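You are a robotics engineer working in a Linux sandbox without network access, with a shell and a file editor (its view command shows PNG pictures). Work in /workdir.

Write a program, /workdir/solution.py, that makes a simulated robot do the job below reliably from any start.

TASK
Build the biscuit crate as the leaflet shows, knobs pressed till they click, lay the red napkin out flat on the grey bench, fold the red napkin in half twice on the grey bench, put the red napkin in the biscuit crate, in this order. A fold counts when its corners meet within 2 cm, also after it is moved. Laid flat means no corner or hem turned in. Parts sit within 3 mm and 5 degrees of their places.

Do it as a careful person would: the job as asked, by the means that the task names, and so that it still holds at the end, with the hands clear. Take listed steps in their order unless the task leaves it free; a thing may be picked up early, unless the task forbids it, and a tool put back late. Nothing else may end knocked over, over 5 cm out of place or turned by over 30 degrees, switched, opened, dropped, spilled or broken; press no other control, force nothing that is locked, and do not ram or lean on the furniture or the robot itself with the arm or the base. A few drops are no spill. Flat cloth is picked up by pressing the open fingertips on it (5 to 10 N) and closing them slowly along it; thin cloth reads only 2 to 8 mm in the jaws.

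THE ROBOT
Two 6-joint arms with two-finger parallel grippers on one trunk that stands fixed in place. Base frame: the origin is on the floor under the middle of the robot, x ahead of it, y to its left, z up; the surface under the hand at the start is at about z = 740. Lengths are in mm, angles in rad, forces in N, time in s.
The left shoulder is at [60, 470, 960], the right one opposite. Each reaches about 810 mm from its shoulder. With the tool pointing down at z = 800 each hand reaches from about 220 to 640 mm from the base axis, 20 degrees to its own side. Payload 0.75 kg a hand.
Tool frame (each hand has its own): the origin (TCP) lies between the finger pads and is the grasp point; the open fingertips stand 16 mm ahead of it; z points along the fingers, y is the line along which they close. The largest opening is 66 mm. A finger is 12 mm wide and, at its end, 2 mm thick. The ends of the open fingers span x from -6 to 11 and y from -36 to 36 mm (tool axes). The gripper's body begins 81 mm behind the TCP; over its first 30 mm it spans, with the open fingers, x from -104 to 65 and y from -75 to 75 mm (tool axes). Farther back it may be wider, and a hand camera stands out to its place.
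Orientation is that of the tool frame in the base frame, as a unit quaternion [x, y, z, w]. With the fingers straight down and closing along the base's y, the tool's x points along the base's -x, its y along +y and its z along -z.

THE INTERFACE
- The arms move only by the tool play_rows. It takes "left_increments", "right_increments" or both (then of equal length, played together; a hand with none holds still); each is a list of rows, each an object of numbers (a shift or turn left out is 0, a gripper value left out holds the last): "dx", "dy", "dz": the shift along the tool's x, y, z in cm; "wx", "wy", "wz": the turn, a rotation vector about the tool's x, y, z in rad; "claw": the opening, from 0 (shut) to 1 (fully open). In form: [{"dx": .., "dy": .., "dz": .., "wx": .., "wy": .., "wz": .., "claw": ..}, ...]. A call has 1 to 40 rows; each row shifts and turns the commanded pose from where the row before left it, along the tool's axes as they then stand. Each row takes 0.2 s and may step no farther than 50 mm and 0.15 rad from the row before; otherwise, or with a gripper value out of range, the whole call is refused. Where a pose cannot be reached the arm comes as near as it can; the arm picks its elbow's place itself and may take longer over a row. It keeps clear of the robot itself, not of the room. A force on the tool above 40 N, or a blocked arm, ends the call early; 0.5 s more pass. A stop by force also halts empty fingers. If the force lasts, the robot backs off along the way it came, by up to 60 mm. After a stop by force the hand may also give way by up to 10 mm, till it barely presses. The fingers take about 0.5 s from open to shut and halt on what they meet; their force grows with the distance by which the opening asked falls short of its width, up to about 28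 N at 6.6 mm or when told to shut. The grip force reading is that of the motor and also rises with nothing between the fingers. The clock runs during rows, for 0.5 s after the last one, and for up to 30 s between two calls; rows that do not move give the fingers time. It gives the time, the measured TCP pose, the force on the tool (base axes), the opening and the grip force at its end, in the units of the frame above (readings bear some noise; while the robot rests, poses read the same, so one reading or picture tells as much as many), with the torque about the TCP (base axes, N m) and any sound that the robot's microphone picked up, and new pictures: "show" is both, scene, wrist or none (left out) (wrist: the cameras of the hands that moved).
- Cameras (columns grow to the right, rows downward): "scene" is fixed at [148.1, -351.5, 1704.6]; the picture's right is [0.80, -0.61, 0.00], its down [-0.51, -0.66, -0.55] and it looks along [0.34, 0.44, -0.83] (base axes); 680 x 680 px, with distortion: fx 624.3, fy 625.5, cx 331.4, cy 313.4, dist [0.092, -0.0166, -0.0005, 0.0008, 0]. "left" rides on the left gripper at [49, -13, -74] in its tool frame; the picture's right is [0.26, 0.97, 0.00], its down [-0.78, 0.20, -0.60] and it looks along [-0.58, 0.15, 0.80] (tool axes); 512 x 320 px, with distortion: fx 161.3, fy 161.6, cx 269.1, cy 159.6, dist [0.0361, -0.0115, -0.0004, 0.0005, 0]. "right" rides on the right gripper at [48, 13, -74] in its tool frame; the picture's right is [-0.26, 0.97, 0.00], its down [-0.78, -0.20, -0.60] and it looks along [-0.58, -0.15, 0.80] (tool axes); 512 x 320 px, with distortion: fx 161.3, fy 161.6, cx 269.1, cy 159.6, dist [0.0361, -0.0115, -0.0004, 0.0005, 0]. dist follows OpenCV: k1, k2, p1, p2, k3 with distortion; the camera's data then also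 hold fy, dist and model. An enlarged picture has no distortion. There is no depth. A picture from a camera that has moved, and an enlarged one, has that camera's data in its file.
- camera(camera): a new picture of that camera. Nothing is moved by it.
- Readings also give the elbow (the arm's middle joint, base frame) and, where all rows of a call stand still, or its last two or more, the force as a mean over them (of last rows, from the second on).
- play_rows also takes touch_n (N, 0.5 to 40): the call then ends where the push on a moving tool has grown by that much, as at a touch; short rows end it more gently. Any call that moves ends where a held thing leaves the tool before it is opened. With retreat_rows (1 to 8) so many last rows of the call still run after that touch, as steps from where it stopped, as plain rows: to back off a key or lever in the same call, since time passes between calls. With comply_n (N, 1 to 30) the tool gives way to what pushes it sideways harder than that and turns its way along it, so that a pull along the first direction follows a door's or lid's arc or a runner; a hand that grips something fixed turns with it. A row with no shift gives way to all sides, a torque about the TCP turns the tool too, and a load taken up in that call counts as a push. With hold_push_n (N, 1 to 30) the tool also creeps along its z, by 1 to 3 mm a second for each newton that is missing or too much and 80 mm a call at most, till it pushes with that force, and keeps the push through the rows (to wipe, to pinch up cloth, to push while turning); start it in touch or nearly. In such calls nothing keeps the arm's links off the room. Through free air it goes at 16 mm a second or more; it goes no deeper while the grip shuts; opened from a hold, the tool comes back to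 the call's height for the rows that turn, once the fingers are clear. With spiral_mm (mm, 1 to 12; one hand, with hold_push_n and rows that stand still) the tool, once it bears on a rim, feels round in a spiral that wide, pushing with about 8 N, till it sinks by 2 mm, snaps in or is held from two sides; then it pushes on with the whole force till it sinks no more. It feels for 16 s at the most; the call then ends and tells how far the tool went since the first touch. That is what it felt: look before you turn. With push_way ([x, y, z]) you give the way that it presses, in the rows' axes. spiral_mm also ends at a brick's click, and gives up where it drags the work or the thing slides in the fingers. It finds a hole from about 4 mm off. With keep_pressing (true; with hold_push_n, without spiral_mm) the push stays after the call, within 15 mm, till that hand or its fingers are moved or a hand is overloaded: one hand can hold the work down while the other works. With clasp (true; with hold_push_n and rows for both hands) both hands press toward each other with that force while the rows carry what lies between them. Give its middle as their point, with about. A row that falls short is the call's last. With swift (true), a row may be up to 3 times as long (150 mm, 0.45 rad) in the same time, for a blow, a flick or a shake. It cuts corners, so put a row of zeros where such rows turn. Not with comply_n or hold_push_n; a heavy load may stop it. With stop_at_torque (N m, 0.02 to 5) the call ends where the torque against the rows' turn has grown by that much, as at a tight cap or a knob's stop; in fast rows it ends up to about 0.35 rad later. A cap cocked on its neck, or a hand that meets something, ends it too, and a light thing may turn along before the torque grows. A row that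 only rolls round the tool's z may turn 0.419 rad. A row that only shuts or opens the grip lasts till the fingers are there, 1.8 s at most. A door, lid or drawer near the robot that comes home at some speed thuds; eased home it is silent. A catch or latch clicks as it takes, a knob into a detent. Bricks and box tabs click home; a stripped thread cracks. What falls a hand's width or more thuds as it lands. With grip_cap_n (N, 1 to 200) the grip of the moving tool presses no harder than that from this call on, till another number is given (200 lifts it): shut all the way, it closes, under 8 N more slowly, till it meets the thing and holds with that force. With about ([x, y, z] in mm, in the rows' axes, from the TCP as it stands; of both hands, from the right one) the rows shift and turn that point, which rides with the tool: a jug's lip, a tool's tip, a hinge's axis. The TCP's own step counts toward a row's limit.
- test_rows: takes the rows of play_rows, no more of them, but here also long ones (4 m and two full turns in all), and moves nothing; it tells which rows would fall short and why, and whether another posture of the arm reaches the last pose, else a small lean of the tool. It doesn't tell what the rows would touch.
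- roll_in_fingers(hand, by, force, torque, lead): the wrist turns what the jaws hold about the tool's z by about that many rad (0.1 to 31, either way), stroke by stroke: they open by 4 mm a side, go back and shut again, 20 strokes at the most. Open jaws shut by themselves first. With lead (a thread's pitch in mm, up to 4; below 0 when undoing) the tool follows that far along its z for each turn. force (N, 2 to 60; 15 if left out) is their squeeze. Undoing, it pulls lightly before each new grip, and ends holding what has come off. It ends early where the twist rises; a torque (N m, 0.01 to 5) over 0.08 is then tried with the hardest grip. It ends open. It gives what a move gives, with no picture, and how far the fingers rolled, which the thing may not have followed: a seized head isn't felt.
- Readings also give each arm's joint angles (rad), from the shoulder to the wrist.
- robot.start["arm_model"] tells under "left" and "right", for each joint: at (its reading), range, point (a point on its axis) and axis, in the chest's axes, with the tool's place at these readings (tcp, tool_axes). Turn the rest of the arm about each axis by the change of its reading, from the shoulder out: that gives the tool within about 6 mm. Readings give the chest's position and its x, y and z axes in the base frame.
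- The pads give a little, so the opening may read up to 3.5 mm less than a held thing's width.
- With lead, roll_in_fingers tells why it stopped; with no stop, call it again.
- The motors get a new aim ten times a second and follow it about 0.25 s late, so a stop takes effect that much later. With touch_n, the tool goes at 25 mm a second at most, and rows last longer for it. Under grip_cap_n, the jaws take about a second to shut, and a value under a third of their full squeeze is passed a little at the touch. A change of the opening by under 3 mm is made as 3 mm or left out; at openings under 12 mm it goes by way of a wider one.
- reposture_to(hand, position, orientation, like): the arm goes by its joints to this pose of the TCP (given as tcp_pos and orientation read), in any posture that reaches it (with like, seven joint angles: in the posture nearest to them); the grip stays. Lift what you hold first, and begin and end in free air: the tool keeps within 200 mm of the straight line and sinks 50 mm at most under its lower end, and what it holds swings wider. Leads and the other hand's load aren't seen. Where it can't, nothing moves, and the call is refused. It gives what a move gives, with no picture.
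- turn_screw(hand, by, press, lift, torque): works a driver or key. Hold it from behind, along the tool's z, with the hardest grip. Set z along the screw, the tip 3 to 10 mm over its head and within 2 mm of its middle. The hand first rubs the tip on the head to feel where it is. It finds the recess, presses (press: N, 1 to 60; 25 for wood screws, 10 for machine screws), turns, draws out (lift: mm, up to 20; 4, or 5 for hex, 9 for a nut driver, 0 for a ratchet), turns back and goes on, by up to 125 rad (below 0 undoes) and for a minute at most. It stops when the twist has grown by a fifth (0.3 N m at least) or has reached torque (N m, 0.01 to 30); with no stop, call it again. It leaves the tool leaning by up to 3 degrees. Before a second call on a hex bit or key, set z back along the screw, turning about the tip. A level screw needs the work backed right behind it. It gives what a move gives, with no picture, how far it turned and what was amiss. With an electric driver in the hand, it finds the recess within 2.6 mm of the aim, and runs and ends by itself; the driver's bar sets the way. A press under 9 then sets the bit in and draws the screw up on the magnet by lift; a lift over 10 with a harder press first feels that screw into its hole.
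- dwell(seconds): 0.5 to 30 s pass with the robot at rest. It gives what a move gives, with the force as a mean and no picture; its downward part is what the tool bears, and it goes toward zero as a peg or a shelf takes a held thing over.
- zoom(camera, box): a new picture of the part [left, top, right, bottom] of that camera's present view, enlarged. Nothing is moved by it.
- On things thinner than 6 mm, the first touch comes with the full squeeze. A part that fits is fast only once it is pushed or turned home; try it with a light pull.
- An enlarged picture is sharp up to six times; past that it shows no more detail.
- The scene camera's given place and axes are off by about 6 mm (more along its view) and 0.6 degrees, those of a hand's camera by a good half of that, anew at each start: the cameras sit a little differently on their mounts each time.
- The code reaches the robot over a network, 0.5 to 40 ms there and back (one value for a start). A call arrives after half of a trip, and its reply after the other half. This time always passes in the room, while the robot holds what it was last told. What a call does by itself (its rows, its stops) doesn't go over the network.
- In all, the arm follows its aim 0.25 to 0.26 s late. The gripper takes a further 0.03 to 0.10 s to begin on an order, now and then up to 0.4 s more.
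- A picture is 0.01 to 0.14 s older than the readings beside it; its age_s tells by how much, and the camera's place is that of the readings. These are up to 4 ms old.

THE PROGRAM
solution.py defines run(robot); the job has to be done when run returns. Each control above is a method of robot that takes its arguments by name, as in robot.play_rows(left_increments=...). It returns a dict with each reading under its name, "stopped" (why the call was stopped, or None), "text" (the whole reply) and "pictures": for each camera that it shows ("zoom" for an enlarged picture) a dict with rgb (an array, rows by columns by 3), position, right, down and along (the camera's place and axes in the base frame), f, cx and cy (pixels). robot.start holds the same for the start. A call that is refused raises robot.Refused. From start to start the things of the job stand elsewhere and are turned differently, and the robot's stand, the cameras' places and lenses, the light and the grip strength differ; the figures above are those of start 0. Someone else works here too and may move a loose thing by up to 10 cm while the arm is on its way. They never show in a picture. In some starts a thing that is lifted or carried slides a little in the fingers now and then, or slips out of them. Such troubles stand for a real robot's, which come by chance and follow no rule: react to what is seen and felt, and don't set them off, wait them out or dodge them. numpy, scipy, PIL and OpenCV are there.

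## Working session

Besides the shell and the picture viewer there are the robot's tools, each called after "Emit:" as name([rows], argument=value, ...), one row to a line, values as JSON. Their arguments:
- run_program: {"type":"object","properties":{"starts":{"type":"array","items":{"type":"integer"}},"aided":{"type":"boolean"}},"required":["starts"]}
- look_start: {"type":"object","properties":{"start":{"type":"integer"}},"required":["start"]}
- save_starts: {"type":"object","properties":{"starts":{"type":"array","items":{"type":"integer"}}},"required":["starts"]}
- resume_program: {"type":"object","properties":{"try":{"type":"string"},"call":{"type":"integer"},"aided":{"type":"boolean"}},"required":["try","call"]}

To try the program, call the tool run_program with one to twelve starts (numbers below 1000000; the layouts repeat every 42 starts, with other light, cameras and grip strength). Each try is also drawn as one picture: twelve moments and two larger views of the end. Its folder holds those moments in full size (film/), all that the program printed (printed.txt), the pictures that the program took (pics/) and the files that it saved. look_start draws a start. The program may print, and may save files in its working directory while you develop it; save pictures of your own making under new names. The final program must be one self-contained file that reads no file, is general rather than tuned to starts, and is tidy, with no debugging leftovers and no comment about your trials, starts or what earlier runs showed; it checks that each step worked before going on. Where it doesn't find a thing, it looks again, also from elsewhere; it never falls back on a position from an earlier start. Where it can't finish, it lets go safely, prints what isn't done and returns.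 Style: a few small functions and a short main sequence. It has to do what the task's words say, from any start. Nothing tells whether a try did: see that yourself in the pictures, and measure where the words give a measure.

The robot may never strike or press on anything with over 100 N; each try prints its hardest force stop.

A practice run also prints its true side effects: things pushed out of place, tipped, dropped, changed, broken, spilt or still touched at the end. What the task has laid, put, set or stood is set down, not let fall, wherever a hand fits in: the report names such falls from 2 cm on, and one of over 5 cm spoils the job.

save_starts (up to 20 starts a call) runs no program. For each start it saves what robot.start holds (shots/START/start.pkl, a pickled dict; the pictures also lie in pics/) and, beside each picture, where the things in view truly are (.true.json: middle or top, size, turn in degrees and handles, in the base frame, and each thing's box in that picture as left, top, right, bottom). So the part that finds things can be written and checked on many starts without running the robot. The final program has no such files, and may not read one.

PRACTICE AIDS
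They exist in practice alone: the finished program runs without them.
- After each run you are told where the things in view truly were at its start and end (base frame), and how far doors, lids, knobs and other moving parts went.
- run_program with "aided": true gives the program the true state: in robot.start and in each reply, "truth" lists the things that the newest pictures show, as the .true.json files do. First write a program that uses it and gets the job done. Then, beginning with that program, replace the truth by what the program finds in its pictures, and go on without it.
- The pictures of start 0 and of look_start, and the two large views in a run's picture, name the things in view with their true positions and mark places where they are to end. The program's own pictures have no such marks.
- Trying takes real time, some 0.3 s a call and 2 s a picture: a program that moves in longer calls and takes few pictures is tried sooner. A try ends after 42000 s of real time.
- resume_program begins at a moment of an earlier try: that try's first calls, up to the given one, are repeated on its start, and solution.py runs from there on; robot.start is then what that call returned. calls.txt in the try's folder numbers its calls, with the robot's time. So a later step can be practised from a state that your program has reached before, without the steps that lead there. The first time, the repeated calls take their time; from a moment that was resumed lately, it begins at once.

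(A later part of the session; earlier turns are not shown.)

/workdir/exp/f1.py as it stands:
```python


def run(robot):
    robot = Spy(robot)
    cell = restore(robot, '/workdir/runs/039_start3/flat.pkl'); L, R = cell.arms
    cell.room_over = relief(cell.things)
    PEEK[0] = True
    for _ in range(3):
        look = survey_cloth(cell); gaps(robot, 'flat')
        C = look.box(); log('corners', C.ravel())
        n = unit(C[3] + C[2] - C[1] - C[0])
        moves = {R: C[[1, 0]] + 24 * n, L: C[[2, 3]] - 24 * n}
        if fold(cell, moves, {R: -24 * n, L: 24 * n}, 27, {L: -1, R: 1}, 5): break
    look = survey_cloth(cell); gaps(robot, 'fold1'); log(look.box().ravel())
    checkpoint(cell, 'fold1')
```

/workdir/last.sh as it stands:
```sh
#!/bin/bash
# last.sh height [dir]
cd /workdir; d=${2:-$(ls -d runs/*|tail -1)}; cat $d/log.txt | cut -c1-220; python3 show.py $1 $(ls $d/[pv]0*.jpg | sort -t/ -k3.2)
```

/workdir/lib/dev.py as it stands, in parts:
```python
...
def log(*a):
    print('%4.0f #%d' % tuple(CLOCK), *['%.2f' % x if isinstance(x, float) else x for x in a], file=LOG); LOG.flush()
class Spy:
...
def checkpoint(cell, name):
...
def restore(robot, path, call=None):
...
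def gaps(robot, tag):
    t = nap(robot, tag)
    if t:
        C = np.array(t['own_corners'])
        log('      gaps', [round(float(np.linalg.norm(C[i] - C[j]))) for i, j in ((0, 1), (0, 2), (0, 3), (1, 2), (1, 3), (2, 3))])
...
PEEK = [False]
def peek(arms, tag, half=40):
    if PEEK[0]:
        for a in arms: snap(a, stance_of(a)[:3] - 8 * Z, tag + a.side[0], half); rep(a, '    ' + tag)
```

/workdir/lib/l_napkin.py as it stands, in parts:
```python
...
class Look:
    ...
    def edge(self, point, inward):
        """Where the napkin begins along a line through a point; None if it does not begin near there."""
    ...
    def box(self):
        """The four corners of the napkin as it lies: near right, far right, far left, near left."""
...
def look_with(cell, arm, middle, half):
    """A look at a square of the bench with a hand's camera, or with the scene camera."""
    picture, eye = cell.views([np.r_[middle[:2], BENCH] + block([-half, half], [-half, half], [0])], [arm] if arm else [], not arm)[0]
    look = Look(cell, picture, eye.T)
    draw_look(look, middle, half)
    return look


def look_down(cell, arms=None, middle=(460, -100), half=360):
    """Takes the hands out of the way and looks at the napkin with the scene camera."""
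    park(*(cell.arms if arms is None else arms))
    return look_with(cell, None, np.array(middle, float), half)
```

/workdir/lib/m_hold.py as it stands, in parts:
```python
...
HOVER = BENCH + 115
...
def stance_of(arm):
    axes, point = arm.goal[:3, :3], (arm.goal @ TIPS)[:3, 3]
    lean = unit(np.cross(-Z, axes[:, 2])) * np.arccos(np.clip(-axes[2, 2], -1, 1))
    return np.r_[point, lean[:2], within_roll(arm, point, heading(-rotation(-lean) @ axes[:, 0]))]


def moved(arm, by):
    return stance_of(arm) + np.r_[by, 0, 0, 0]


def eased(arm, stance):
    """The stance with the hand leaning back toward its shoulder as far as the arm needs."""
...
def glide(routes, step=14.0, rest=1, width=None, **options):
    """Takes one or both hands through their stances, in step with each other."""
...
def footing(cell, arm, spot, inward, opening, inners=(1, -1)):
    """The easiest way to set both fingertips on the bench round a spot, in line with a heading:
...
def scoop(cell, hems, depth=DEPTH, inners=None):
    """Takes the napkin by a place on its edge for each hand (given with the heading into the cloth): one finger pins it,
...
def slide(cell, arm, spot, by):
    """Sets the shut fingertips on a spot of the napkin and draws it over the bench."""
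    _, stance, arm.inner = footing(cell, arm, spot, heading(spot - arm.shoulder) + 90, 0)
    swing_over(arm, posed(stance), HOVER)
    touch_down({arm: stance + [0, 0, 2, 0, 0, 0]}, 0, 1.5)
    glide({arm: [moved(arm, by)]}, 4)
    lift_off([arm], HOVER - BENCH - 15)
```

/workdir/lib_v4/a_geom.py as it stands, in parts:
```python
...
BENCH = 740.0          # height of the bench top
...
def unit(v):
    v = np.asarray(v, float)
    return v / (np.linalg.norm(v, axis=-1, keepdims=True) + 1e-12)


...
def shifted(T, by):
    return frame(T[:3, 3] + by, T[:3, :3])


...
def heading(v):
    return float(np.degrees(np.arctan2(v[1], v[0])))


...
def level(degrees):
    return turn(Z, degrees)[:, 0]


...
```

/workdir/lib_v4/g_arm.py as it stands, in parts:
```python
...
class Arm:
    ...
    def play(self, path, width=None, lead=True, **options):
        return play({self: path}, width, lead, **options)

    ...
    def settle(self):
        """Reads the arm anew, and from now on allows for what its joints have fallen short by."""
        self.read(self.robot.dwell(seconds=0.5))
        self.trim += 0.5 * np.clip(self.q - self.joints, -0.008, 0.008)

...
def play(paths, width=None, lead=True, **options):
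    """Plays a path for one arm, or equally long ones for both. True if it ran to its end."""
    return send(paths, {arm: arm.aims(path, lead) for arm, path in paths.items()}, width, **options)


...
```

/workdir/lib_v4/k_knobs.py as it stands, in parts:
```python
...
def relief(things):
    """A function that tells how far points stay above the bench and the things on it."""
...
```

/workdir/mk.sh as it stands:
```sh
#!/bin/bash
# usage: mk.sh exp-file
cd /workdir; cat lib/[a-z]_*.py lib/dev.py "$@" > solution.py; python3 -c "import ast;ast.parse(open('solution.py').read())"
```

```bash
cd /workdir; cat lib/k_knobs.py; cat exp/prelude.py; cat show.py load.py fake.py
```

```text
# ---------------------------------------------------------------- knobs

PEG_OUT = PEG_TOP - POST_TOP - 8         # how far a peg stands out of its rail


def hand_points(opening):
    """Points all over the hand, in tool axes."""
    points = [block(*[np.linspace(a, b, (b - a) // 9 + 2) for a, b in box]) for box in HAND_BOXES]
    for z in np.r_[17:-10:-3, -10:-70:-8]:
        back, front, thick = (np.interp(z, [-45, -25, 0, 17], v) for v in ([-28, -20, -9, -1.5], [30, 24, 15, 9], [27, 22, 10, 2]))
        ys = opening / 2 + np.linspace(0, thick, 4)
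        points.append(block(np.linspace(back, front, 6), np.r_[ys, -ys], [z]))
    return np.vstack(points)


def relief(things):
    """A function that tells how far points stay above the bench and the things on it."""
    heights = np.full((1800, 1200), BENCH, np.float32)
    for points in sorted((apply(t.T, v) for t in things for v in t.shape.vertices), key=lambda p: p[:, 2].max()):
        cv2.fillConvexPoly(heights, cv2.convexHull((points[:, :2] + [0, 900]).round().astype(np.int32)), points[:, 2].max())
    heights = cv2.dilate(heights, np.ones((3, 3)))
    return lambda p: (p[:, 2] - heights[(p[:, 1] + 900).astype(int), p[:, 0].astype(int).clip(0)]).min()


def knob_at(head, tilt, toward):
    """The pose of a knob with its head at a point, tipped by tilt toward a heading."""
    return frame(head, turn(Z, toward) @ turn(Y, tilt)) @ frame(-BULB)


def match_knob(views, place, cell=0.7, half=48):
    """Rough poses of a knob near a place, the likeliest first: its outline is tried in all attitudes on the red in each picture."""
    span, patches = (np.arange(-half, half) + 0.5) * cell, []
    for picture, eye in views:
        sight = unit(place - eye.T[:3, 3])
        axes = np.array([unit(np.cross(sight, X)), unit(np.cross(sight, np.cross(sight, X)))])
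        at = picture.project(place + span[None, :, None] * axes[0] + span[:, None, None] * axes[1], eye.T) - 0.5
        sign = 2 * picture.likeness("red") - 1 + 0.5 * picture.likeness("robot")
        patches.append((axes, cv2.remap(sign, at.astype(np.float32), None, cv2.INTER_LINEAR)))
    trials, rows = [], np.vstack([axes for axes, _ in patches] + [0.15 * Z])
    for tilt, toward in [(0, 0)] + list(itertools.product((82, 102, 125, 163), range(0, 360, 12))):
        T, score, offsets = knob_at(np.zeros(3), tilt, toward), 0, []
        for axes, sign in patches:
            outline = np.zeros((60, 60), np.float32)
            for vertices in KNOB.vertices:
                cv2.fillConvexPoly(outline, cv2.convexHull(((apply(T, vertices) @ axes.T / cell + 29.5) * 8).astype(np.int32)), 1, shift=3)
            _, top, _, corner = cv2.minMaxLoc(cv2.matchTemplate(sign, outline, cv2.TM_CCORR))
            score, offsets = score + top, offsets + list((np.array(corner) + 30 - half) * cell)
        trials.append((score, shifted(T, place + np.linalg.lstsq(rows, offsets + [0], rcond=None)[0])))
    poses = []
    for _, T in sorted(trials, key=lambda trial: -trial[0]):
        if all(T[:3, 2] @ other[:3, 2] < 0.85 for other in poses):
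            poses.append(T)
    return poses[:4]


def red_spots(cell, picture, eye):
    """The places of the small red patches on the bench that belong to nothing known."""
    known = [thing for thing in cell.built if thing.shape.colour in ("red", "cream")]
    taken = paint(known, lambda p: picture.project(p, eye), eye, tuple(picture.size)) >= 0
    mask = (picture.likeness("red") > 0.5) & ~ndimage.binary_dilation(taken, iterations=4)
    _, _, stats, middles = cv2.connectedComponentsWithStats(mask.astype(np.uint8))
    places = picture.on_level(middles[1:], eye, BENCH + 16)
    areas = stats[1:, 4] * (apply(inv(eye), places)[:, 2] / picture.f) ** 2
    return [(area, p) for p, area in zip(places, areas) if 90 < area < 1500 and 225 < p[0] < 640 and -70 < p[1] < cell.left.wall + 20]


def spot_knobs(cell, station):
    """Places where loose knobs may lie, the likeliest first, as the left hand and the scene camera see them."""
    arm = cell.left
    offset, bearing, elevation = (([-100, 30, 0], 175, 68), ([-100, -150, 0], 130, 70), ([20, -20, 0], 150, 75))[station % 3]
    target = apply(cell.rack.T, offset)
    arm.swing(aimed(arm, target, 320, bearing, elevation))
    arm.grip(OPENING, 1)
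    spots = [spot for picture, eye in cell.views([target + block([-200, 300], [-400, 300], [0])], [arm]) for spot in red_spots(cell, picture, eye.T)]
    places = []
    for _, place in sorted(spots, key=lambda spot: abs(np.log(spot[0] / 480))):
        if all(np.linalg.norm(place - other) > 20 for other in places):
            places.append(place)
    log('spots', np.array(places)[:, :2].ravel() if places else None)
    return places


def measure_knob(cell, place):
    """The knob at a place, seen from two sides; None if there is none."""
    arm, views, bearings = cell.left, [], []
    for turned, elevation in ((55, 62), (-55, 62), (0, 60), (110, 66), (-110, 66), (0, 85), (180, 70)):
        bearing = heading(arm.shoulder - place) + turned
        T = aimed(arm, place, 230, bearing, elevation, -0.4 * turned)
        if len(views) < 2 and arm.posture(T) is not None:
            arm.swing(T)
            arm.grip(OPENING, 1)
            views += cell.views([place + block([-26, 26], [-26, 26], [0])], [arm], scene=False)
    knobs = []
    for T in match_knob(views, place):
        knobs.append(Guess(T, KNOB, 3, (10, 10, 0)))
        cell.fit([(picture, Guess(eye.T, None, 1, 0.15)) for picture, eye in views], knobs[-1:], CLOSE)
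    knob = max(knobs, key=lambda k: k.share)
    draw('knob', views, [knob], cell.things)
    log('knob', place, [round(k.share, 2) for k in knobs], apply(knob.T, 14 * Z), 'tilt', np.degrees(np.arccos(knob.T[2, 2])), heading(knob.T[:, 2]))
    return knob if knob.share > 0.35 else None


def knob_hold(lean, flip, depth, spin=0):
    return frame(BULB, turn(Z, spin) @ turn(Y, lean) @ pointing_down(flip)) @ frame([-3, 0, -depth])


def knob_holds(arm, T, things, rise=0.0):
    """For each way to hold a knob, the easiest tool pose at which the hand has it at T, and its cost."""
    T = knob_at(apply(T, BULB), np.degrees(np.arccos(np.clip(T[2, 2], -1, 1))), heading(T[:, 2]))
    hand, room_over, best = hand_points(30), relief(things), {}
    for *way, spin in itertools.product(range(0, 180, 6), (0, 180), (10.5, 13), range(0, 360, 10)):
        pose = T @ knob_hold(*way, spin)
        slant = np.degrees(np.arccos(np.clip(-pose[2, 2], -1, 1)))
        if slant < 68 and abs(pose[2, 1]) < 0.52 and (room := room_over(apply(pose, hand)) + rise) > -2.5:
            cost = (slant / 35) ** 2 + 6 * pose[2, 1] ** 2 + np.exp(1 - 0.5 * room) * 0.5 + 0.4 * (way[2] > 11)
            least = best.get(tuple(way), (np.inf,))[0]
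            if cost < least and (cost := cost + column(arm, pose, CARRY)[0]) < least:
                best[tuple(way)] = cost, pose
    return best


def plan_knob(cell, takes, seats):
    """The easiest move of a knob to any of the seats: cost, tool pose to take it, tool pose on it, and its pose at the end."""
    plans = [(np.inf, None, None, None)]
    for ends in (knob_holds(cell.left, seat, cell.things + [Guess(cell.rack.T, BOARD)]) for seat in seats):
        plans += [(cost + ends[way][0], pose, knob_hold(*way), ends[way][1] @ inv(knob_hold(*way)))
                  for way, (cost, pose) in takes.items() if way in ends]
    return min(plans, key=lambda plan: plan[0])


def knob_takes(cell, knob, places):
    """The ways to take a knob from where it lies. The bench is taken to be as high as the knob's underside."""
    things = cell.things + [Guess(cell.rack.T, BOARD)]
    rise = np.clip(-relief(things)(knob.corners[np.argsort(knob.corners[:, 2])[:1]]), -2, 4)
    others = [Guess(knob_at(p, 0, 0), KNOB) for p in places if np.linalg.norm((p - apply(knob.T, 14 * Z))[:2]) > 20]
    log('rise', rise)
    return knob_holds(cell.left, knob.T, things + others, rise)


def take_knob(cell, knob, pose):
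    """Picks a knob up with the tool at this pose. False if it was not there, or did not stay in the fingers."""
    arm = cell.left
    swing_over(arm, pose, CARRY)
    arm.move(shifted(pose, 32 * Z), width=31, step=15, rest=1)
    arm.settle()
    views = cell.views([knob.corners], [arm], scene=False)
    head = apply(knob.expect(knob.T, 3, (6, 6, 0)).T, BULB)
    cell.fit(views, [knob], (5,) + CLOSE)
    draw('pick', views, [knob], cell.things)
    log('pick', knob.share, apply(knob.T, BULB) - head, deg(gap(knob.prior, knob.T))[3:], 'tool', pose[:3, 2], pose[:3, 0])
    pose = shifted(pose, apply(knob.T, BULB) - head)
    if knob.share > 0.4 and arm.move(shifted(pose, 20 * Z), pose, step=5, rest=2):
        rep(arm, 'at')
        arm.grip(0, 6)
        rep(arm, 'shut')
        arm.move(shifted(arm.goal, 20 * Z), step=6)
    arm.rise(CARRY)
    return 15 < arm.width < 26


def watch_knob(cell, knob, seat):
    """Fits the knob to what both hands see of it over its peg."""
    rail = min((t for t in cell.built if t.shape is RAIL), key=lambda t: np.linalg.norm(t.T[:3, 3] - seat[:3, 3]))
    anchors = [Guess(cell.base.T, BASE), Guess(rail.T, RAIL, (0.3, 0.3, 0.2), 0.1)]
    views = cell.views([np.vstack([knob.corners, seat[:3, 3] + block([-14, 14], [-14, 14], [-12])])], cell.arms, scene=False, trust=2)
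    fit(views, [knob.expect(knob.T, 2.5, (7, 7, 0))] + anchors, [t for t in cell.built if t is not rail], (5,) + CLOSE)
    draw('peg', views, [knob] + anchors, [t for t in cell.built if t is not rail])
    arm = cell.left
    log('  peg', knob.share, [round(a.share, 2) for a in anchors], 'moved', deg(gap(knob.prior, knob.T)), 'off', knob.T[:3, 3] - seat[:3, 3], 'axis', np.degrees(knob.T[:2, 2]), 'err', gap(arm.goal, arm.pose)[:3], 'F', arm.force)


def set_on_peg(cell, knob, hold, seat):
    """Lowers the knob in the left hand on to its peg and lets go. False if it does not go on."""
    arm = cell.left

    def look():
        knob.T = arm.pose @ inv(hold)
        watch_knob(cell, knob, seat)
        return inv(knob.T) @ arm.pose

    over = lambda up: shifted(seat @ hold, up * Z)
    is_on = lambda: knob.T[2, 3] - seat[2, 3] < PEG_OUT - 4 and np.linalg.norm((knob.T - seat)[:2, 3]) < 2.5
    swing_over(arm, over(0), CARRY)
    for attempt in range(5):
        for up, step in ((PEG_OUT + 14, 8), (PEG_OUT + 5, 3)):
            arm.move(over(arm.goal[2, 3] - over(0)[2, 3] - 3), over(up), step=step, rest=1)
            arm.settle()
            hold = look()
            if arm.width < 12 or knob.share < 0.3:
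                return False
        arm.move(over(PEG_OUT + 3), over(1), step=1.5, rest=2)
        look()
        if not is_on():
            wiggle(arm, 3, 0)
            look()
        if is_on():
            arm.relax(1)
            arm.grip(31)
            arm.rise(CARRY, step=15)
            return True
        arm.rise(over(PEG_OUT + 35)[2, 3], step=6)
    return False


def press_ways(cell, knob):
    """The ways to set the tips of the nearly shut fingers on top of a knob: cost, arm and tool pose."""
    hand, room_over = hand_points(4), relief([thing for thing in cell.things if thing is not knob])
    for lean, flip, spin in itertools.product(range(0, 41, 4), (0, 180), range(0, 360, 15)):
        R = turn(Z, spin) @ turn(Y, lean) @ pointing_down(flip)
        pose = frame(apply(knob.T, 28 * Z), R) @ frame([np.clip(25 * R[2, 0], -4.5, 4.5) - 3.75, 0, -TIP - 1])
        if room_over(apply(pose, hand)) > 8:
            for arm in cell.arms:
                yield (lean / 10) ** 2 + column(arm, pose, CARRY)[0] + 1.5 * (arm is cell.right), arm, pose


def press_knob(cell, knob):
    """Presses a knob that sits on its peg, harder and harder. True if it clicked."""
    cost, arm, pose = min(press_ways(cell, knob), key=lambda way: way[0])
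    log('press plan', cost, arm.side, pose[:3, 2], pose[:3, 1])
    clicks = arm.clicks
    if arm is cell.right:
        park(cell.left)
    swing_over(arm, pose, CARRY)
    arm.move(shifted(pose, 25 * Z), width=40, step=12, rest=1)
    arm.settle()
    seen = Guess(knob.T, KNOB, (3, 3, 0.5), 0)
    views = cell.views([knob.corners], [arm], scene=False)
    fit(views, [seen], [t for t in cell.things if t is not knob], (5,) + CLOSE)
    draw('press', views, [seen], [t for t in cell.things if t is not knob])
    log('  press look', seen.share, gap(knob.T, seen.T)[:3])
    if seen.share > 0.3:
        pose = shifted(pose, gap(knob.T, seen.T)[:3])
        arm.move(shifted(pose, 12 * Z), width=4, step=5, rest=3)
        arm.settle()
        arm.move(shifted(pose, -2 * Z), step=3, rest=1)
        for force in (6, 10, 14, 18, 21, 24):
            ran = arm.lean_on(-force * Z)
            log('  lean', force, 'off', gap(pose, arm.pose)[:3], 'F', arm.force, 'w', arm.width)
            if not ran or arm.clicks > clicks or arm.pose[2, 3] < pose[2, 3] - 9:
                break
        arm.lean_on(0 * Z)
    arm.rise(CARRY, step=12)
    if arm is cell.right:
        watch_from(cell, -110)
    return arm.clicks > clicks


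def lay_knob(cell, pose):
    """Sets the knob in the left hand down, with the tool at about this pose."""
    arm = cell.left
    swing_over(arm, pose, CARRY)
    arm.move(shifted(pose, 25 * Z), step=15)
    arm.move(shifted(pose, -3 * Z), step=4, rest=2)
    arm.play([arm.goal] * 6, np.linspace(22, 34, 6))
    arm.rise(CARRY, step=15)


def fit_knobs(cell):
    pegs = [frame([x, y, POST_TOP + 8]) for x in (-PITCH, PITCH) for y in (-PITCH, PITCH)]
    rest, tried = cell.rack.T @ knob_at([-85, 17.5, 22], 82, 180), []
    for _ in range(16):
        if not pegs:
            return
        log('== knob', len(pegs))
        places = spot_knobs(cell, len(tried))
        place = min(places, key=lambda p: sum(np.linalg.norm(p - other) < 20 for other in tried), default=None)
        knob = None if place is None else measure_knob(cell, place)
        if knob is None:
            tried.append(np.zeros(3) if place is None else place)
            continue
        find_crate(cell)
        takes = knob_takes(cell, knob, places)
        cost, pose, hold, seat = plan_knob(cell, takes, [cell.base.T @ peg for peg in pegs])
        log('plan', cost)
        if cost > 8:
            cost, pose, hold, seat = plan_knob(cell, takes, [rest])
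            log('plan rest', cost)
            if pose is not None and take_knob(cell, knob, pose):
                lay_knob(cell, seat @ hold)
            else:
                tried.append(place)
        elif take_knob(cell, knob, pose):
            log('seat', seat[:3, 3], 'tool', (seat @ hold)[:3, 2], (seat @ hold)[:3, 0])
            clicks = cell.left.clicks
            if not set_on_peg(cell, knob, hold, seat):
                cell.left.rise(CARRY)
                lay_knob(cell, pose)
                continue
            cell.built[knob] = pegs.pop(int(np.argmin([np.linalg.norm(apply(cell.base.T, peg[:3, 3]) - seat[:3, 3]) for peg in pegs])))
            cell.things.append(knob)
            cell.place_crate(cell.base.T)
            if not (cell.left.clicks > clicks or any(press_knob(cell, knob) for attempt in range(3))):
                log('NO CLICK')
        else:
            tried.append(place)
    raise Failed("not all knobs are on")


def true_corners(robot, look, tag='', least=0.7):
    t = nap(robot, tag)
    C = np.array(t['own_corners']) if t else np.zeros((0, 3))
    out = []
    for s, T in look.corners():
        d = np.linalg.norm(C - T[:3, 3], axis=1) if len(C) else [0]
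        if s > least: log('    corner %.2f' % s, T[:2, 3], heading(T[:, 0]), 'true', int(np.argmin(d)), min(d))
        if min(d) < 22 and s > least: out.append((s, T, int(np.argmin(d))))
    return out


def take_corner(cell, arm, corner, opening=36, inset=26, spin=0, side=0, force=6):
    spot = corner @ frame([inset, side, 0], turn(Z, spin))
    pose = hover(cell, arm, spot, opening)
    return pinch(arm, pose, opening, force)


def push_base(cell, arm, to):
    T = cell.base.T
    p = apply(T, [0, 145, 0]); p[2] = BENCH + 3
    yaw = 90
    R = pointing_down(yaw, 32 if arm is cell.left else -32, -90)
    best = min((tips_at(p, R @ turn(Z, f)) for f in (0, 180)), key=lambda P: column(arm, P, 850)[0])
    swing_over(arm, best, 850)
    arm.move(best, width=66, step=10, rest=1)
    goal = shifted(best, np.r_[to, p[2]] - p)
    arm.move(goal, step=10, rest=1); arm.move(shifted(goal, 20 * Y)); arm.rise(870)


def prelude(robot):
    cell = Cell(robot); L, R = cell.arms
    park(R); park(L)
    parts = survey(cell)
    calibrate(cell, L, cell.base); park(L); calibrate(cell, R, cell.base)
    target = np.array([440, -230, BENCH])
    eye_on(R, target)
    look = look_at(cell, [R], target)
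    A = true_corners(robot, look, 'start')[0][1]
    for opening, inset in ((36, 26), (50, 40), (60, 50)):
        if take_corner(cell, R, A, opening, inset): break
        R.rise(850)
    carry({R: [tip_of(R) + 200 * Z, [560, -480, 1160], [620, -480, 1130], [620, -200, 765]]}); nap(robot, 'aside')
    let_go(R); carry({R: [[450, -380, 950]]}); nap(robot, 'aside')
    watch_from(cell, 150)
    hold = frame([-PITCH, -PITCH, 45], pointing_down(0))
    for _ in range(6):
        before = cell.base.T
        left = np.array([385, -385, BENCH]) - before[:3, 3]
        if np.linalg.norm(left) < 25: break
        step = left * min(1, 170 / np.linalg.norm(left))
        if before[0, 3] > 410: step = np.array([left[0], -40, 0])
        goal = frame(before[:3, 3] + step, turn(Z, -6))
        swing_over(R, before @ hold, 860)
        R.move(before @ hold, width=46, step=10, rest=1); R.grip(0, 4)
        R.play([T @ hold for T in line(R.goal @ inv(hold), goal, step=7)]); R.relax(); R.grip(46); R.rise(860)
        cell.place_crate(frame((R.pose @ inv(hold))[:3, 3] * [1, 1, 0] + BENCH * Z, turn(Z, 0)))
        if cell.base.T[1, 3] < -150: park(L); watch_from(cell, -170)
        find_crate(cell); log('base', cell.base.T[:2, 3], heading(cell.base.T[:, 0]))
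    return cell
import sys, glob
from PIL import Image, ImageDraw
# show.py width file... : packs pictures in rows, scaled to a height
H=int(sys.argv[1]); W=1400
ims=[]
for f in sys.argv[2:]:
    i=Image.open(f).convert('RGB')
    if '_s_' in f: i=i.crop((130,130,600,600))
    k=min(H/i.height, W/i.width); i=i.resize((int(i.width*k),int(i.height*k)),Image.LANCZOS)
    ImageDraw.Draw(i).text((3,3),'/'.join(f.split('/')[-2:])[4:-4],fill=(0,0,255)); ims.append(i)
x=y=0; pos=[]
for i in ims:
    if x+i.width>W: x=0;y+=H
    pos.append((x,y)); x+=i.width
M=Image.new('RGB',(max(p[0]+i.width for p,i in zip(pos,ims)),y+H))
for p,i in zip(pos,ims): M.paste(i,p)
M.save('/workdir/tmp/m.jpg',quality=88); print(M.size)
import glob
for _f in sorted(glob.glob('/workdir/lib/[a-z]_*.py')):
    exec(compile(open(_f).read(), _f, 'exec'))
import pickle, json, time
from PIL import Image
from montage import montage
np.set_printoptions(precision=2, suppress=True, linewidth=200, legacy="1.25")
def pic_of(d,white=(1,1,1)):
    E=d['eye']
    return Picture(dict(rgb=d['rgb'],f=d['f'],cx=d['centre'][0],cy=d['centre'][1],right=E[:3,0],down=E[:3,1],along=E[:3,2],position=E[:3,3]),d.get('white',white))
def overlay(pic,eye,things,up=1,others=()):
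    im=cv2.resize(pic.rgb,None,fx=up,fy=up,interpolation=cv2.INTER_CUBIC).copy()
    for t in things:
        pts,px,n,free=visible_edges(t,list(things)+list(others),pic,eye,False)
        for p,f in zip(px,free):
            x,y=(p*up).astype(int); im[y:y+1+(up>1),x:x+1+(up>1)]=(0,255,255) if f else (0,0,255)
    return im
def rectify(pic,eye,T,origin,u,v,ur,vr,k=12,grid=2):
    us=np.arange(ur[0],ur[1],1/k); vs=np.arange(vr[1],vr[0],-1/k)
    P=np.array(origin,float)+us[None,:,None]*np.array(u)+vs[:,None,None]*np.array(v)
    px=(pic.project(apply(T,P),eye)-0.5).astype(np.float32)
    im=cv2.remap(pic.rgb,px,None,cv2.INTER_CUBIC).copy()
    for a in range(int(np.ceil(ur[0])),int(ur[1])+1):
        if a%grid: continue
        x=int((a-ur[0])*k)
        for b in range(int(np.ceil(vr[0])),int(vr[1])+1):
            if b%grid: continue
            y=int((vr[1]-b)*k); cv2.circle(im,(x,y),1 if (a%10==0 or b%10==0) else 0,(0,0,255),-1)
        if a%(5*grid)==0 or grid<=2 and a%4==0: cv2.putText(im,str(a),(x-8,im.shape[0]-4),0,0.35,(0,0,0),1)
    for b in range(int(np.ceil(vr[0])),int(vr[1])+1):
        if b%(5*grid)==0 or grid<=2 and b%4==0: cv2.putText(im,str(b),(1,int((vr[1]-b)*k)+3),0,0.35,(0,0,0),1)
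    return im
def log(*a): print(*['%.2f' % x if isinstance(x, float) else x for x in a])
class NoCell: things=[]
def look_of(d): return Look(NoCell, pic_of(d), d['eye'])
exec(open('load.py').read())
class FakeRobot:
    start = pickle.load(open('shots/3/start.pkl','rb'))
cell = Cell(FakeRobot); L, R = cell.arms
cell.room_over = relief([])
```

View /workdir/start0/pics/000_scene.png

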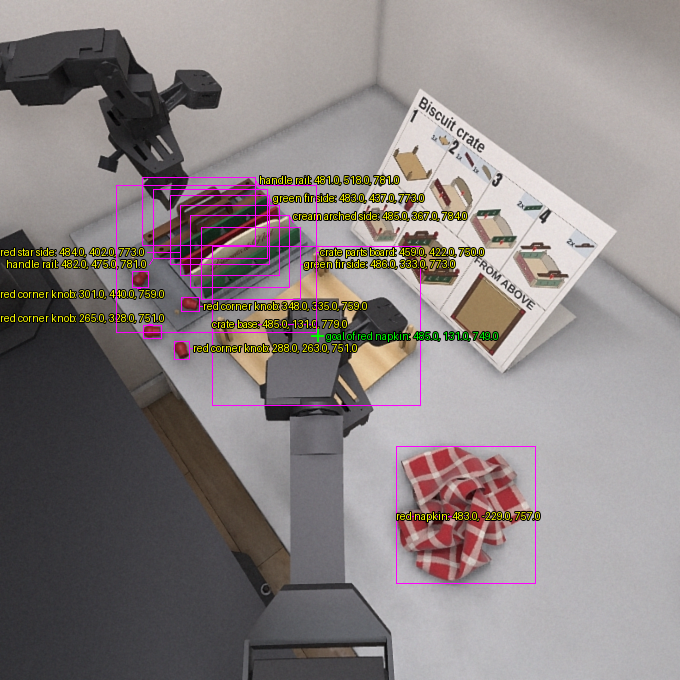

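```bash
cd /workdir; ls runs | tail -8; ./mk.sh exp/ft.py exp/f1.py
```

```text
035_start3
036_start3
037_start3
038_start3
039_start3
040_start3
041_start3
042_start3
```

Emit:
resume_program(try="039_start3", call=426, aided=true)

```text
start 3: the program crashed; ended at 643 s after 27 calls; force stops 0; side effects: none; picture: runs/043_start3/film.png
truly, at the start (base frame, mm): crate base middle [493.0, 64.0, 779.0], turned -78.0 degrees; green fir side middle [475.0, 405.0, 773.0], turned 0.0 degrees; red star side middle [475.0, 370.0, 773.0], turned 0.0 degrees; cream arched side middle [475.0, 335.0, 784.0], turned 0.0 degrees; green fir side middle [475.0, 300.0, 773.0], turned 0.0 degrees; handle rail middle [475.0, 486.0, 781.0], turned 0.0 degrees; handle rail middle [475.0, 443.0, 781.0], turned 0.0 degrees; red corner knob middle [303.0, 489.0, 759.0], turned -78.0 degrees; red corner knob middle [277.0, 421.0, 752.0], turned 149.0 degrees; red corner knob middle [320.0, 347.0, 759.0], turned -102.0 degrees; red corner knob middle [268.0, 248.0, 750.0], turned -119.0 degrees; red napkin middle [428.0, -245.0, 756.0], its own corners [[388.0, -284.0, 741.0], [329.0, -239.0, 754.0], [415.0, -145.0, 741.0], [532.0, -329.0, 741.0]], 35% lying open; grey bench top [645.0, 30.0, 740.0], turned 90.0 degrees; biscuit crate top [493.0, 64.0, 749.0], turned -78.0 degrees; crate parts board middle [450.0, 390.0, 750.0], turned -90.0 degrees
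truly, at the end (base frame, mm): crate base middle [366.0, -367.0, 779.0], turned -87.0 degrees; green fir side middle [475.0, 405.0, 773.0], turned 0.0 degrees; red star side middle [475.0, 370.0, 773.0], turned 0.0 degrees; cream arched side middle [475.0, 335.0, 784.0], turned 0.0 degrees; green fir side middle [475.0, 300.0, 773.0], turned 0.0 degrees; handle rail middle [475.0, 486.0, 781.0], turned 0.0 degrees; handle rail middle [475.0, 443.0, 781.0], turned 0.0 degrees; red corner knob middle [303.0, 489.0, 759.0], turned -78.0 degrees; red corner knob middle [277.0, 421.0, 752.0], turned 149.0 degrees; red corner knob middle [320.0, 347.0, 759.0], turned -102.0 degrees; red corner knob middle [268.0, 248.0, 750.0], turned -119.0 degrees; red napkin middle [430.0, 7.0, 741.0], its own corners [[583.0, 172.0, 749.0], [594.0, -139.0, 749.0], [275.0, -160.0, 741.0], [263.0, 164.0, 741.0]], 95% lying open; grey bench top [645.0, 30.0, 740.0], turned 90.0 degrees; crate parts board middle [450.0, 390.0, 750.0], turned -90.0 degrees
Traceback (most recent call last):
  File "solution.py", line 1899, in run
    if fold(cell, moves, {R: -24 * n, L: 24 * n}, 27, {L: -1, R: 1}, 5): break
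       ~~~~^^^^^^^^^^^^^^^^^^^^^^^^^^^^^^^^^^^^^^^^^^^^^^^^^^^^^^^^^^^^
  File "solution.py", line 1875, in fold
    if not scoop(cell, {a: (m[0], ways[a]) for a, m in moves.items()}, depth, inners): return False
           ~~~~~^^^^^^^^^^^^^^^^^^^^^^^^^^^^^^^^^^^^^^^^^^^^^^^^^^^^^^^^^^^^^^^^^^^^^
  File "solution.py", line 1548, in scoop
    stances = {arm: plan(arm, hems[arm][0], [inners[arm]] if inners else (1, -1)) for arm in hems}
                    ~~~~^^^^^^^^^^^^^^^^^^^^^^^^^^^^^^^^^^^^^^^^^^^^^^^^^^^^^^^^^
  File "solution.py", line 1545, in plan
    raise Failed(f"the napkin is out of the {arm.side} arm's reach")
<run_path>.Failed: the napkin is out of the right arm's reach
```

```bash
cd /workdir; ./last.sh 230
```

```text
   0 #428    NAP flat [[580, 178, 742], [585, -145, 751], [268, -159, 741], [257, 164, 741]] 0.96 751.00
   0 #428       gaps [323, 459, 323, 317, 451, 323]
   0 #428 corners [ 269.7 -165.1  741.   596.  -150.3  741.   584.   181.4  741.   254.5  162.5  741. ]
   0 #428   plan right 4.52 [ 588.5 -126.7  745.2    0.6    0.    92.6] 1
   0 #428   plan left 2.35 [578.5 157.1 744.4  -0.5  -0.  -86.7] -1
 621 #433   edges (array([ 595. , -126.4,  741. ]), -177.41633876278905) (array([585. , 157.4, 741. ]), -176.72015540190029) [ 594.5 -126.4  741. ] [581.5 157.2 741. ]
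 621 #433   plan right 4.48 [ 588.  -126.7  745.2    0.6    0.    92.6] 1
 621 #433   plan left 2.13 [575.  156.9 744.4  -0.5  -0.  -86.7] -1
 628 #439     press r p [ 589.3 -132.3  758.2] err [ 1.   0.9 -0.2] [ 0.2 -0.3 -0.1] F [-16.   -5.7   9.7] w 42.80
 628 #440     press l p [576.5 159.7 757.8] err [ 1.7 -1.2 -0.3] [-0.3 -0.2  0.5] F [-1.9  1.9  9. ] w 42.40
 632 #442   SCOOPED 27 [1.6, 1.6] [0.0, 1.6]
 632 #443     up r p [ 566.3 -135.1  772.8] err [-0.6 -0.9 -1.5] [-0.   0.   0.3] F [15.   5.3 -7.5] w 0.00
 632 #444     up l p [552.7 159.8 771.4] err [-0.6  0.2 -2.7] [ 0.2  0.1 -0.2] F [10.7 -5.4 -7.3] w 1.60
 643 #453    NAP flat [[583, 172, 749], [594, -139, 749], [275, -160, 741], [263, 164, 741]] 0.95 752.00
 643 #453       gaps [311, 453, 320, 320, 449, 324]
 643 #453 corners [ 276.6 -164.2  741.   606.1 -147.2  741.   585.2  179.2  741.   260.8  162.5  741. ]
 643 #453   plan right inf None 0
(1334, 460)
```

View /workdir/tmp/m.jpg

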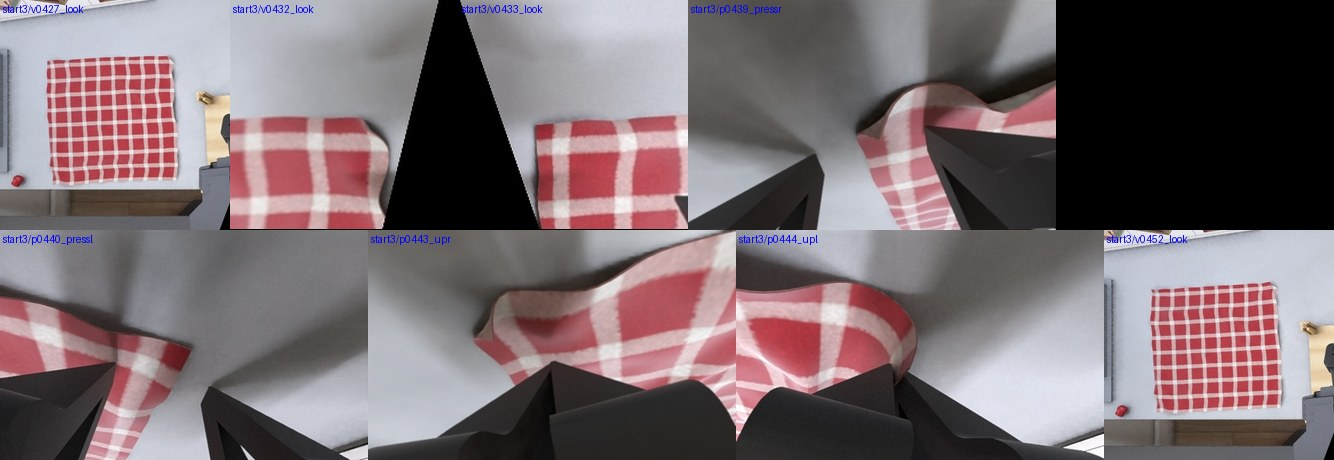

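```bash
cd /workdir; cat > exp/ft.py <<'E'


def survey_cloth(cell, middle=(440, 0), half=260):
    return look_down(cell, None, middle, half)


def arc(first, last, stops):
    rise = np.linalg.norm((last - first)[:2]) / 2
    return [first + k * (last - first) + [0, 0, up * rise, 0, 0, 0] for k, up in stops]


def release2(ways, height, opening=44, stroke=45):
    glide({arm: [moved(arm, (BENCH + height + 8 - stance_of(arm)[2]) * Z)] for arm in ways}, step=6)
    for arm in ways: arm.settle()
    glide({arm: [moved(arm, -8 * Z)] for arm in ways}, step=3)
    peek(ways, 'down'); gaps(ways and next(iter(ways)).robot, 'down')
    play({arm: [shifted(arm.goal, k * opening / 2 * level(way)) for k in (0.3, 0.6, 1, 1, 1)] for arm, way in ways.items()}, opening * np.array([0.5, 0.8, 1, 1, 1]))
    peek(ways, 'open'); gaps(ways and next(iter(ways)).robot, 'open')
    glide({arm: [eased(arm, moved(arm, 5 * Z)), eased(arm, moved(arm, stroke * level(way) + 5 * Z))] for arm, way in ways.items()}, step=6, rest=0)
    peek(ways, 'stroked')
    glide({arm: [eased(arm, moved(arm, (HOVER - BENCH - 15) * Z))] for arm in ways}, step=20, rest=0)


def fold(cell, moves, sides, depth, inners, height):
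    ways = {a: heading(m[1] - m[0]) for a, m in moves.items()}
    if not scoop(cell, {a: (m[0], ways[a]) for a, m in moves.items()}, depth, inners): return False
    gaps(cell.robot, 'scooped')
    first = {a: moved(a, (BENCH + 3 - stance_of(a)[2]) * Z) for a in moves}
    last = lambda a: footing(cell, a, moves[a][1] - depth * level(ways[a]), ways[a], 0, [a.inner])[1]
    log('last', *[last(a) for a in moves])
    glide({a: arc(first[a], last(a), ((0.1, 0.27), (0.3, 0.66), (0.5, 0.9), (0.75, 0.68))) for a in moves}, 10, 2); gaps(cell.robot, 'top')
    for a, m in moves.items():
        look = look_with(cell, a, m[1], 70)
        e = look.edge(m[1], ways[a] + 180)
        s = None if sides is None else look.edge(m[1] + sides[a] - 20 * level(ways[a]), heading(-sides[a]))
        log('  target', m[1], e, s, None if s is None else (s - m[1] - sides[a]) @ unit(sides[a]))
        if e is not None: m[1] = e
    glide({a: arc(first[a], last(a), ((0.92, 0.35), (1, 0.14))) for a in moves}, 10); gaps(cell.robot, 'over')
    peek(moves, 'over', 50)
    release2(ways, height)
    return True
E
cat > exp/f1.py <<'E'


def run(robot):
    robot = Spy(robot)
    cell = restore(robot, '/workdir/runs/039_start3/flat.pkl'); L, R = cell.arms
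    cell.room_over = relief(cell.things)
    slide(cell, R, np.array([430, -20, BENCH]), 16 * X)
    look = survey_cloth(cell); gaps(robot, 'flat')
    checkpoint(cell, 'flat')
    PEEK[0] = True
    for _ in range(3):
        C = look.box(); log('corners', C.ravel())
        n = unit(C[3] + C[2] - C[1] - C[0])
        moves = {R: C[[0, 1]] + 24 * n, L: C[[3, 2]] - 24 * n}
        if fold(cell, moves, {R: -24 * n, L: 24 * n}, 28, None, 6): break
        look = survey_cloth(cell); gaps(robot, 'flat')
    look = survey_cloth(cell); gaps(robot, 'fold1'); log(look.box().ravel())
    checkpoint(cell, 'fold1')
E
./mk.sh exp/ft.py exp/f1.py
```

```text
(no output)
```

Emit:
resume_program(try="039_start3", call=426, aided=true)

```text
start 3: the program ran to its end; ended at 670 s after 54 calls; force stops 0; side effects: none; picture: runs/044_start3/film.png
truly, at the start (base frame, mm): crate base middle [493.0, 64.0, 779.0], turned -78.0 degrees; green fir side middle [475.0, 405.0, 773.0], turned 0.0 degrees; red star side middle [475.0, 370.0, 773.0], turned 0.0 degrees; cream arched side middle [475.0, 335.0, 784.0], turned 0.0 degrees; green fir side middle [475.0, 300.0, 773.0], turned 0.0 degrees; handle rail middle [475.0, 486.0, 781.0], turned 0.0 degrees; handle rail middle [475.0, 443.0, 781.0], turned 0.0 degrees; red corner knob middle [303.0, 489.0, 759.0], turned -78.0 degrees; red corner knob middle [277.0, 421.0, 752.0], turned 149.0 degrees; red corner knob middle [320.0, 347.0, 759.0], turned -102.0 degrees; red corner knob middle [268.0, 248.0, 750.0], turned -119.0 degrees; red napkin middle [428.0, -245.0, 756.0], its own corners [[388.0, -284.0, 741.0], [329.0, -239.0, 754.0], [415.0, -145.0, 741.0], [532.0, -329.0, 741.0]], 35% lying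 open; grey bench top [645.0, 30.0, 740.0], turned 90.0 degrees; biscuit crate top [493.0, 64.0, 749.0], turned -78.0 degrees; crate parts board middle [450.0, 390.0, 750.0], turned -90.0 degrees
truly, at the end (base frame, mm): crate base middle [366.0, -367.0, 779.0], turned -87.0 degrees; green fir side middle [475.0, 405.0, 773.0], turned 0.0 degrees; red star side middle [475.0, 370.0, 773.0], turned 0.0 degrees; cream arched side middle [475.0, 335.0, 784.0], turned 0.0 degrees; green fir side middle [475.0, 300.0, 773.0], turned 0.0 degrees; handle rail middle [475.0, 486.0, 781.0], turned 0.0 degrees; handle rail middle [475.0, 443.0, 781.0], turned 0.0 degrees; red corner knob middle [303.0, 489.0, 759.0], turned -78.0 degrees; red corner knob middle [277.0, 421.0, 752.0], turned 149.0 degrees; red corner knob middle [320.0, 347.0, 759.0], turned -102.0 degrees; red corner knob middle [268.0, 248.0, 750.0], turned -119.0 degrees; red napkin middle [555.0, 17.0, 743.0], its own corners [[637.0, 176.0, 742.0], [625.0, -142.0, 751.0], [588.0, -143.0, 748.0], [584.0, 179.0, 746.0]], 49% lying open; grey bench top [645.0, 30.0, 740.0], turned 90.0 degrees; crate parts board middle [450.0, 390.0, 750.0], turned -90.0 degrees
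```

```bash
cd /workdir; ./last.sh 200
```

```text
 629 #436    NAP flat [[581, 179, 742], [585, -145, 751], [277, -156, 741], [260, 155, 741]] 0.94 755.00
 629 #436       gaps [324, 452, 322, 308, 442, 311]
 629 #436 CHECKPOINT flat
 629 #436 corners [ 279.1 -162.   741.   596.6 -150.5  741.   585.2  182.9  741.   261.6  155.1  741. ]
 629 #436   plan right 0.07 [ 285.  -137.8  742.    -0.    -0.    92.1] -1
 629 #436   plan left 0.05 [269.7 131.7 742.   -0.   -0.  -85.1] 1
 635 #441   edges (array([ 278., -138.,  741.]), 2.0714496715835513) (array([262.7, 131.1, 741. ]), 4.92179013371695) [ 277.5 -138.   741. ] [260.2 130.9 741. ]
 635 #441   plan right 0.07 [ 284.5 -137.8  742.    -0.    -0.    92.1] -1
 635 #441   plan left 0.05 [267.2 131.5 742.   -0.   -0.  -85.1] 1
 642 #447     press r p [ 285.1 -133.2  755.6] err [0.7 0.8 0. ] [ 0.1 -0.3 -0.1] F [ 1.7  2.7 11.3] w 43.80
 642 #448     press l p [267.7 126.4 757.8] err [ 0.1 -1.4 -0. ] [-0.3 -0.3 -0.1] F [-1.   1.9  8.2] w 43.80
 646 #450   SCOOPED 28 [2.2, 4.0] [2.2, 1.9]
 646 #451     up r p [ 307.6 -132.3  772. ] err [1.2 1.  0.5] [-0.  -0.1 -0.1] F [-0.6  0.3 -7.2] w 2.20
 646 #452     up l p [289.8 129.8 773.7] err [ 0.4  0.2 -0.2] [ 0.1  0.  -0. ] F [-1.   0.5 -6.6] w 1.90
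 646 #453    NAP scooped [[579, 179, 742], [585, -145, 751], [298, -151, 750], [289, 151, 757]] 0.88 774.00
 646 #453       gaps [324, 434, 292, 287, 419, 302]
 646 #453 last [ 567.6 -127.5  744.4    0.5    0.    92.1] [558.4 156.5 744.   -0.4  -0.  -85.1]
 652 #455    NAP top [[579, 179, 742], [585, -145, 751], [489, -143, 828], [489, 164, 831]] 0.49 854.00
 652 #455       gaps [324, 345, 127, 123, 333, 307]
 652 #456   target [ 595.6 -126.5  741. ] [ 594.1 -126.6  741. ] [ 576.6 -149.7  741. ] -1.66
 652 #457   target [586.3 158.9 741. ] [581.8 158.6 741. ] [565.4 179.7 741. ] -2.33
 655 #459    NAP over [[589, 178, 742], [586, -146, 751], [553, -142, 759], [552, 169, 757]] 0.49 780.00
 655 #459       gaps [324, 322, 41, 34, 317, 311]
 655 #460     over r p [ 564.4 -130.4  777. ] err [-1.8  1.3 -1.5] [-0.3  0.   0.4] F [-16.7  -5.8   1.5] w 2.20
 655 #461     over l p [552.5 157.  777. ] err [-1.3 -0.7 -1.6] [ 0.3  0.1 -0.4] F [-15.2   5.6   2.6] w 1.90
 660 #466     down r p [ 565.7 -130.9  762.1] err [-0.6  0.8  0.2] [ 0.1 -0.   0.2] F [-4.8 -1.7  4.1] w 2.20
 660 #467     down l p [553.8 156.5 762.7] err [-0.  -1.1  0.3] [0.1 0.  0.1] F [-7.3  2.1  3.1] w 1.90
 660 #468    NAP down [[590, 177, 745], [585, -146, 751], [554, -144, 743], [553, 169, 743]] 0.49 769.00
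 660 #468       gaps [323, 323, 38, 32, 317, 313]
 661 #470     open r p [ 588.4 -131.7  760.9] err [ 0.2 -0.8 -1.1] [ 0.   0.1 -0.4] F [-20.6  -7.9   2.6] w 44.10
 661 #471     open l p [574.3 161.7 760.2] err [-1.4  2.2 -2.1] [ 0.1  0.5 -0. ] F [-17.7   8.6   2.2] w 44.50
 661 #472    NAP open [[591, 177, 745], [586, -146, 751], [561, -148, 749], [551, 173, 748]] 0.49 769.00
 661 #472       gaps [323, 326, 40, 25, 321, 321]
 664 #474     stroked r p [ 627.4 -131.7  766.7] err [0.6 1.  2.5] [ 0.1 -0.2  0.1] F [-12.   -5.    7.2] w 43.90
 664 #475     stroked l p [614.1 167.2 765.4] err [-0.6  0.8 -0.2] [-0.1  0.3  0.1] F [ 2.  -1.5  3.7] w 44.40
 670 #480    NAP fold1 [[637, 176, 742], [625, -142, 751], [588, -143, 748], [584, 179, 746]] 0.49 765.00
 670 #480       gaps [318, 323, 53, 37, 324, 322]
 670 #480 [ 479.9 -143.5  741.   634.6 -151.4  741.   640.8  185.8  741.   481.1  192.8  741. ]
 670 #480 CHECKPOINT fold1
(1360, 800)
```

View /workdir/tmp/m.jpg

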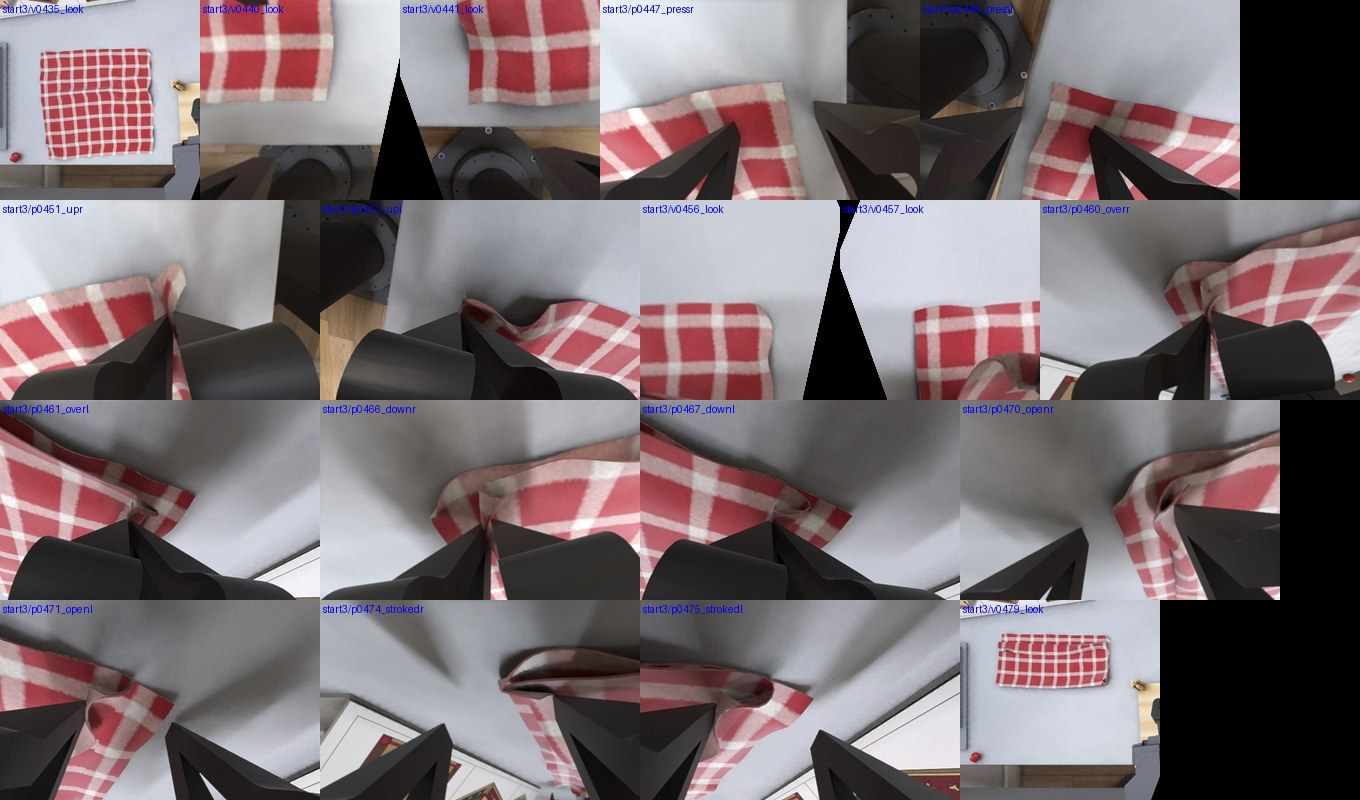

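```bash
cd /workdir; d=runs/044_start3; python3 show.py 430 $d/p0451* $d/p0452* $d/p0466* $d/p0467* $d/p0470* $d/p0471*
```

```text
(1376, 1290)
```

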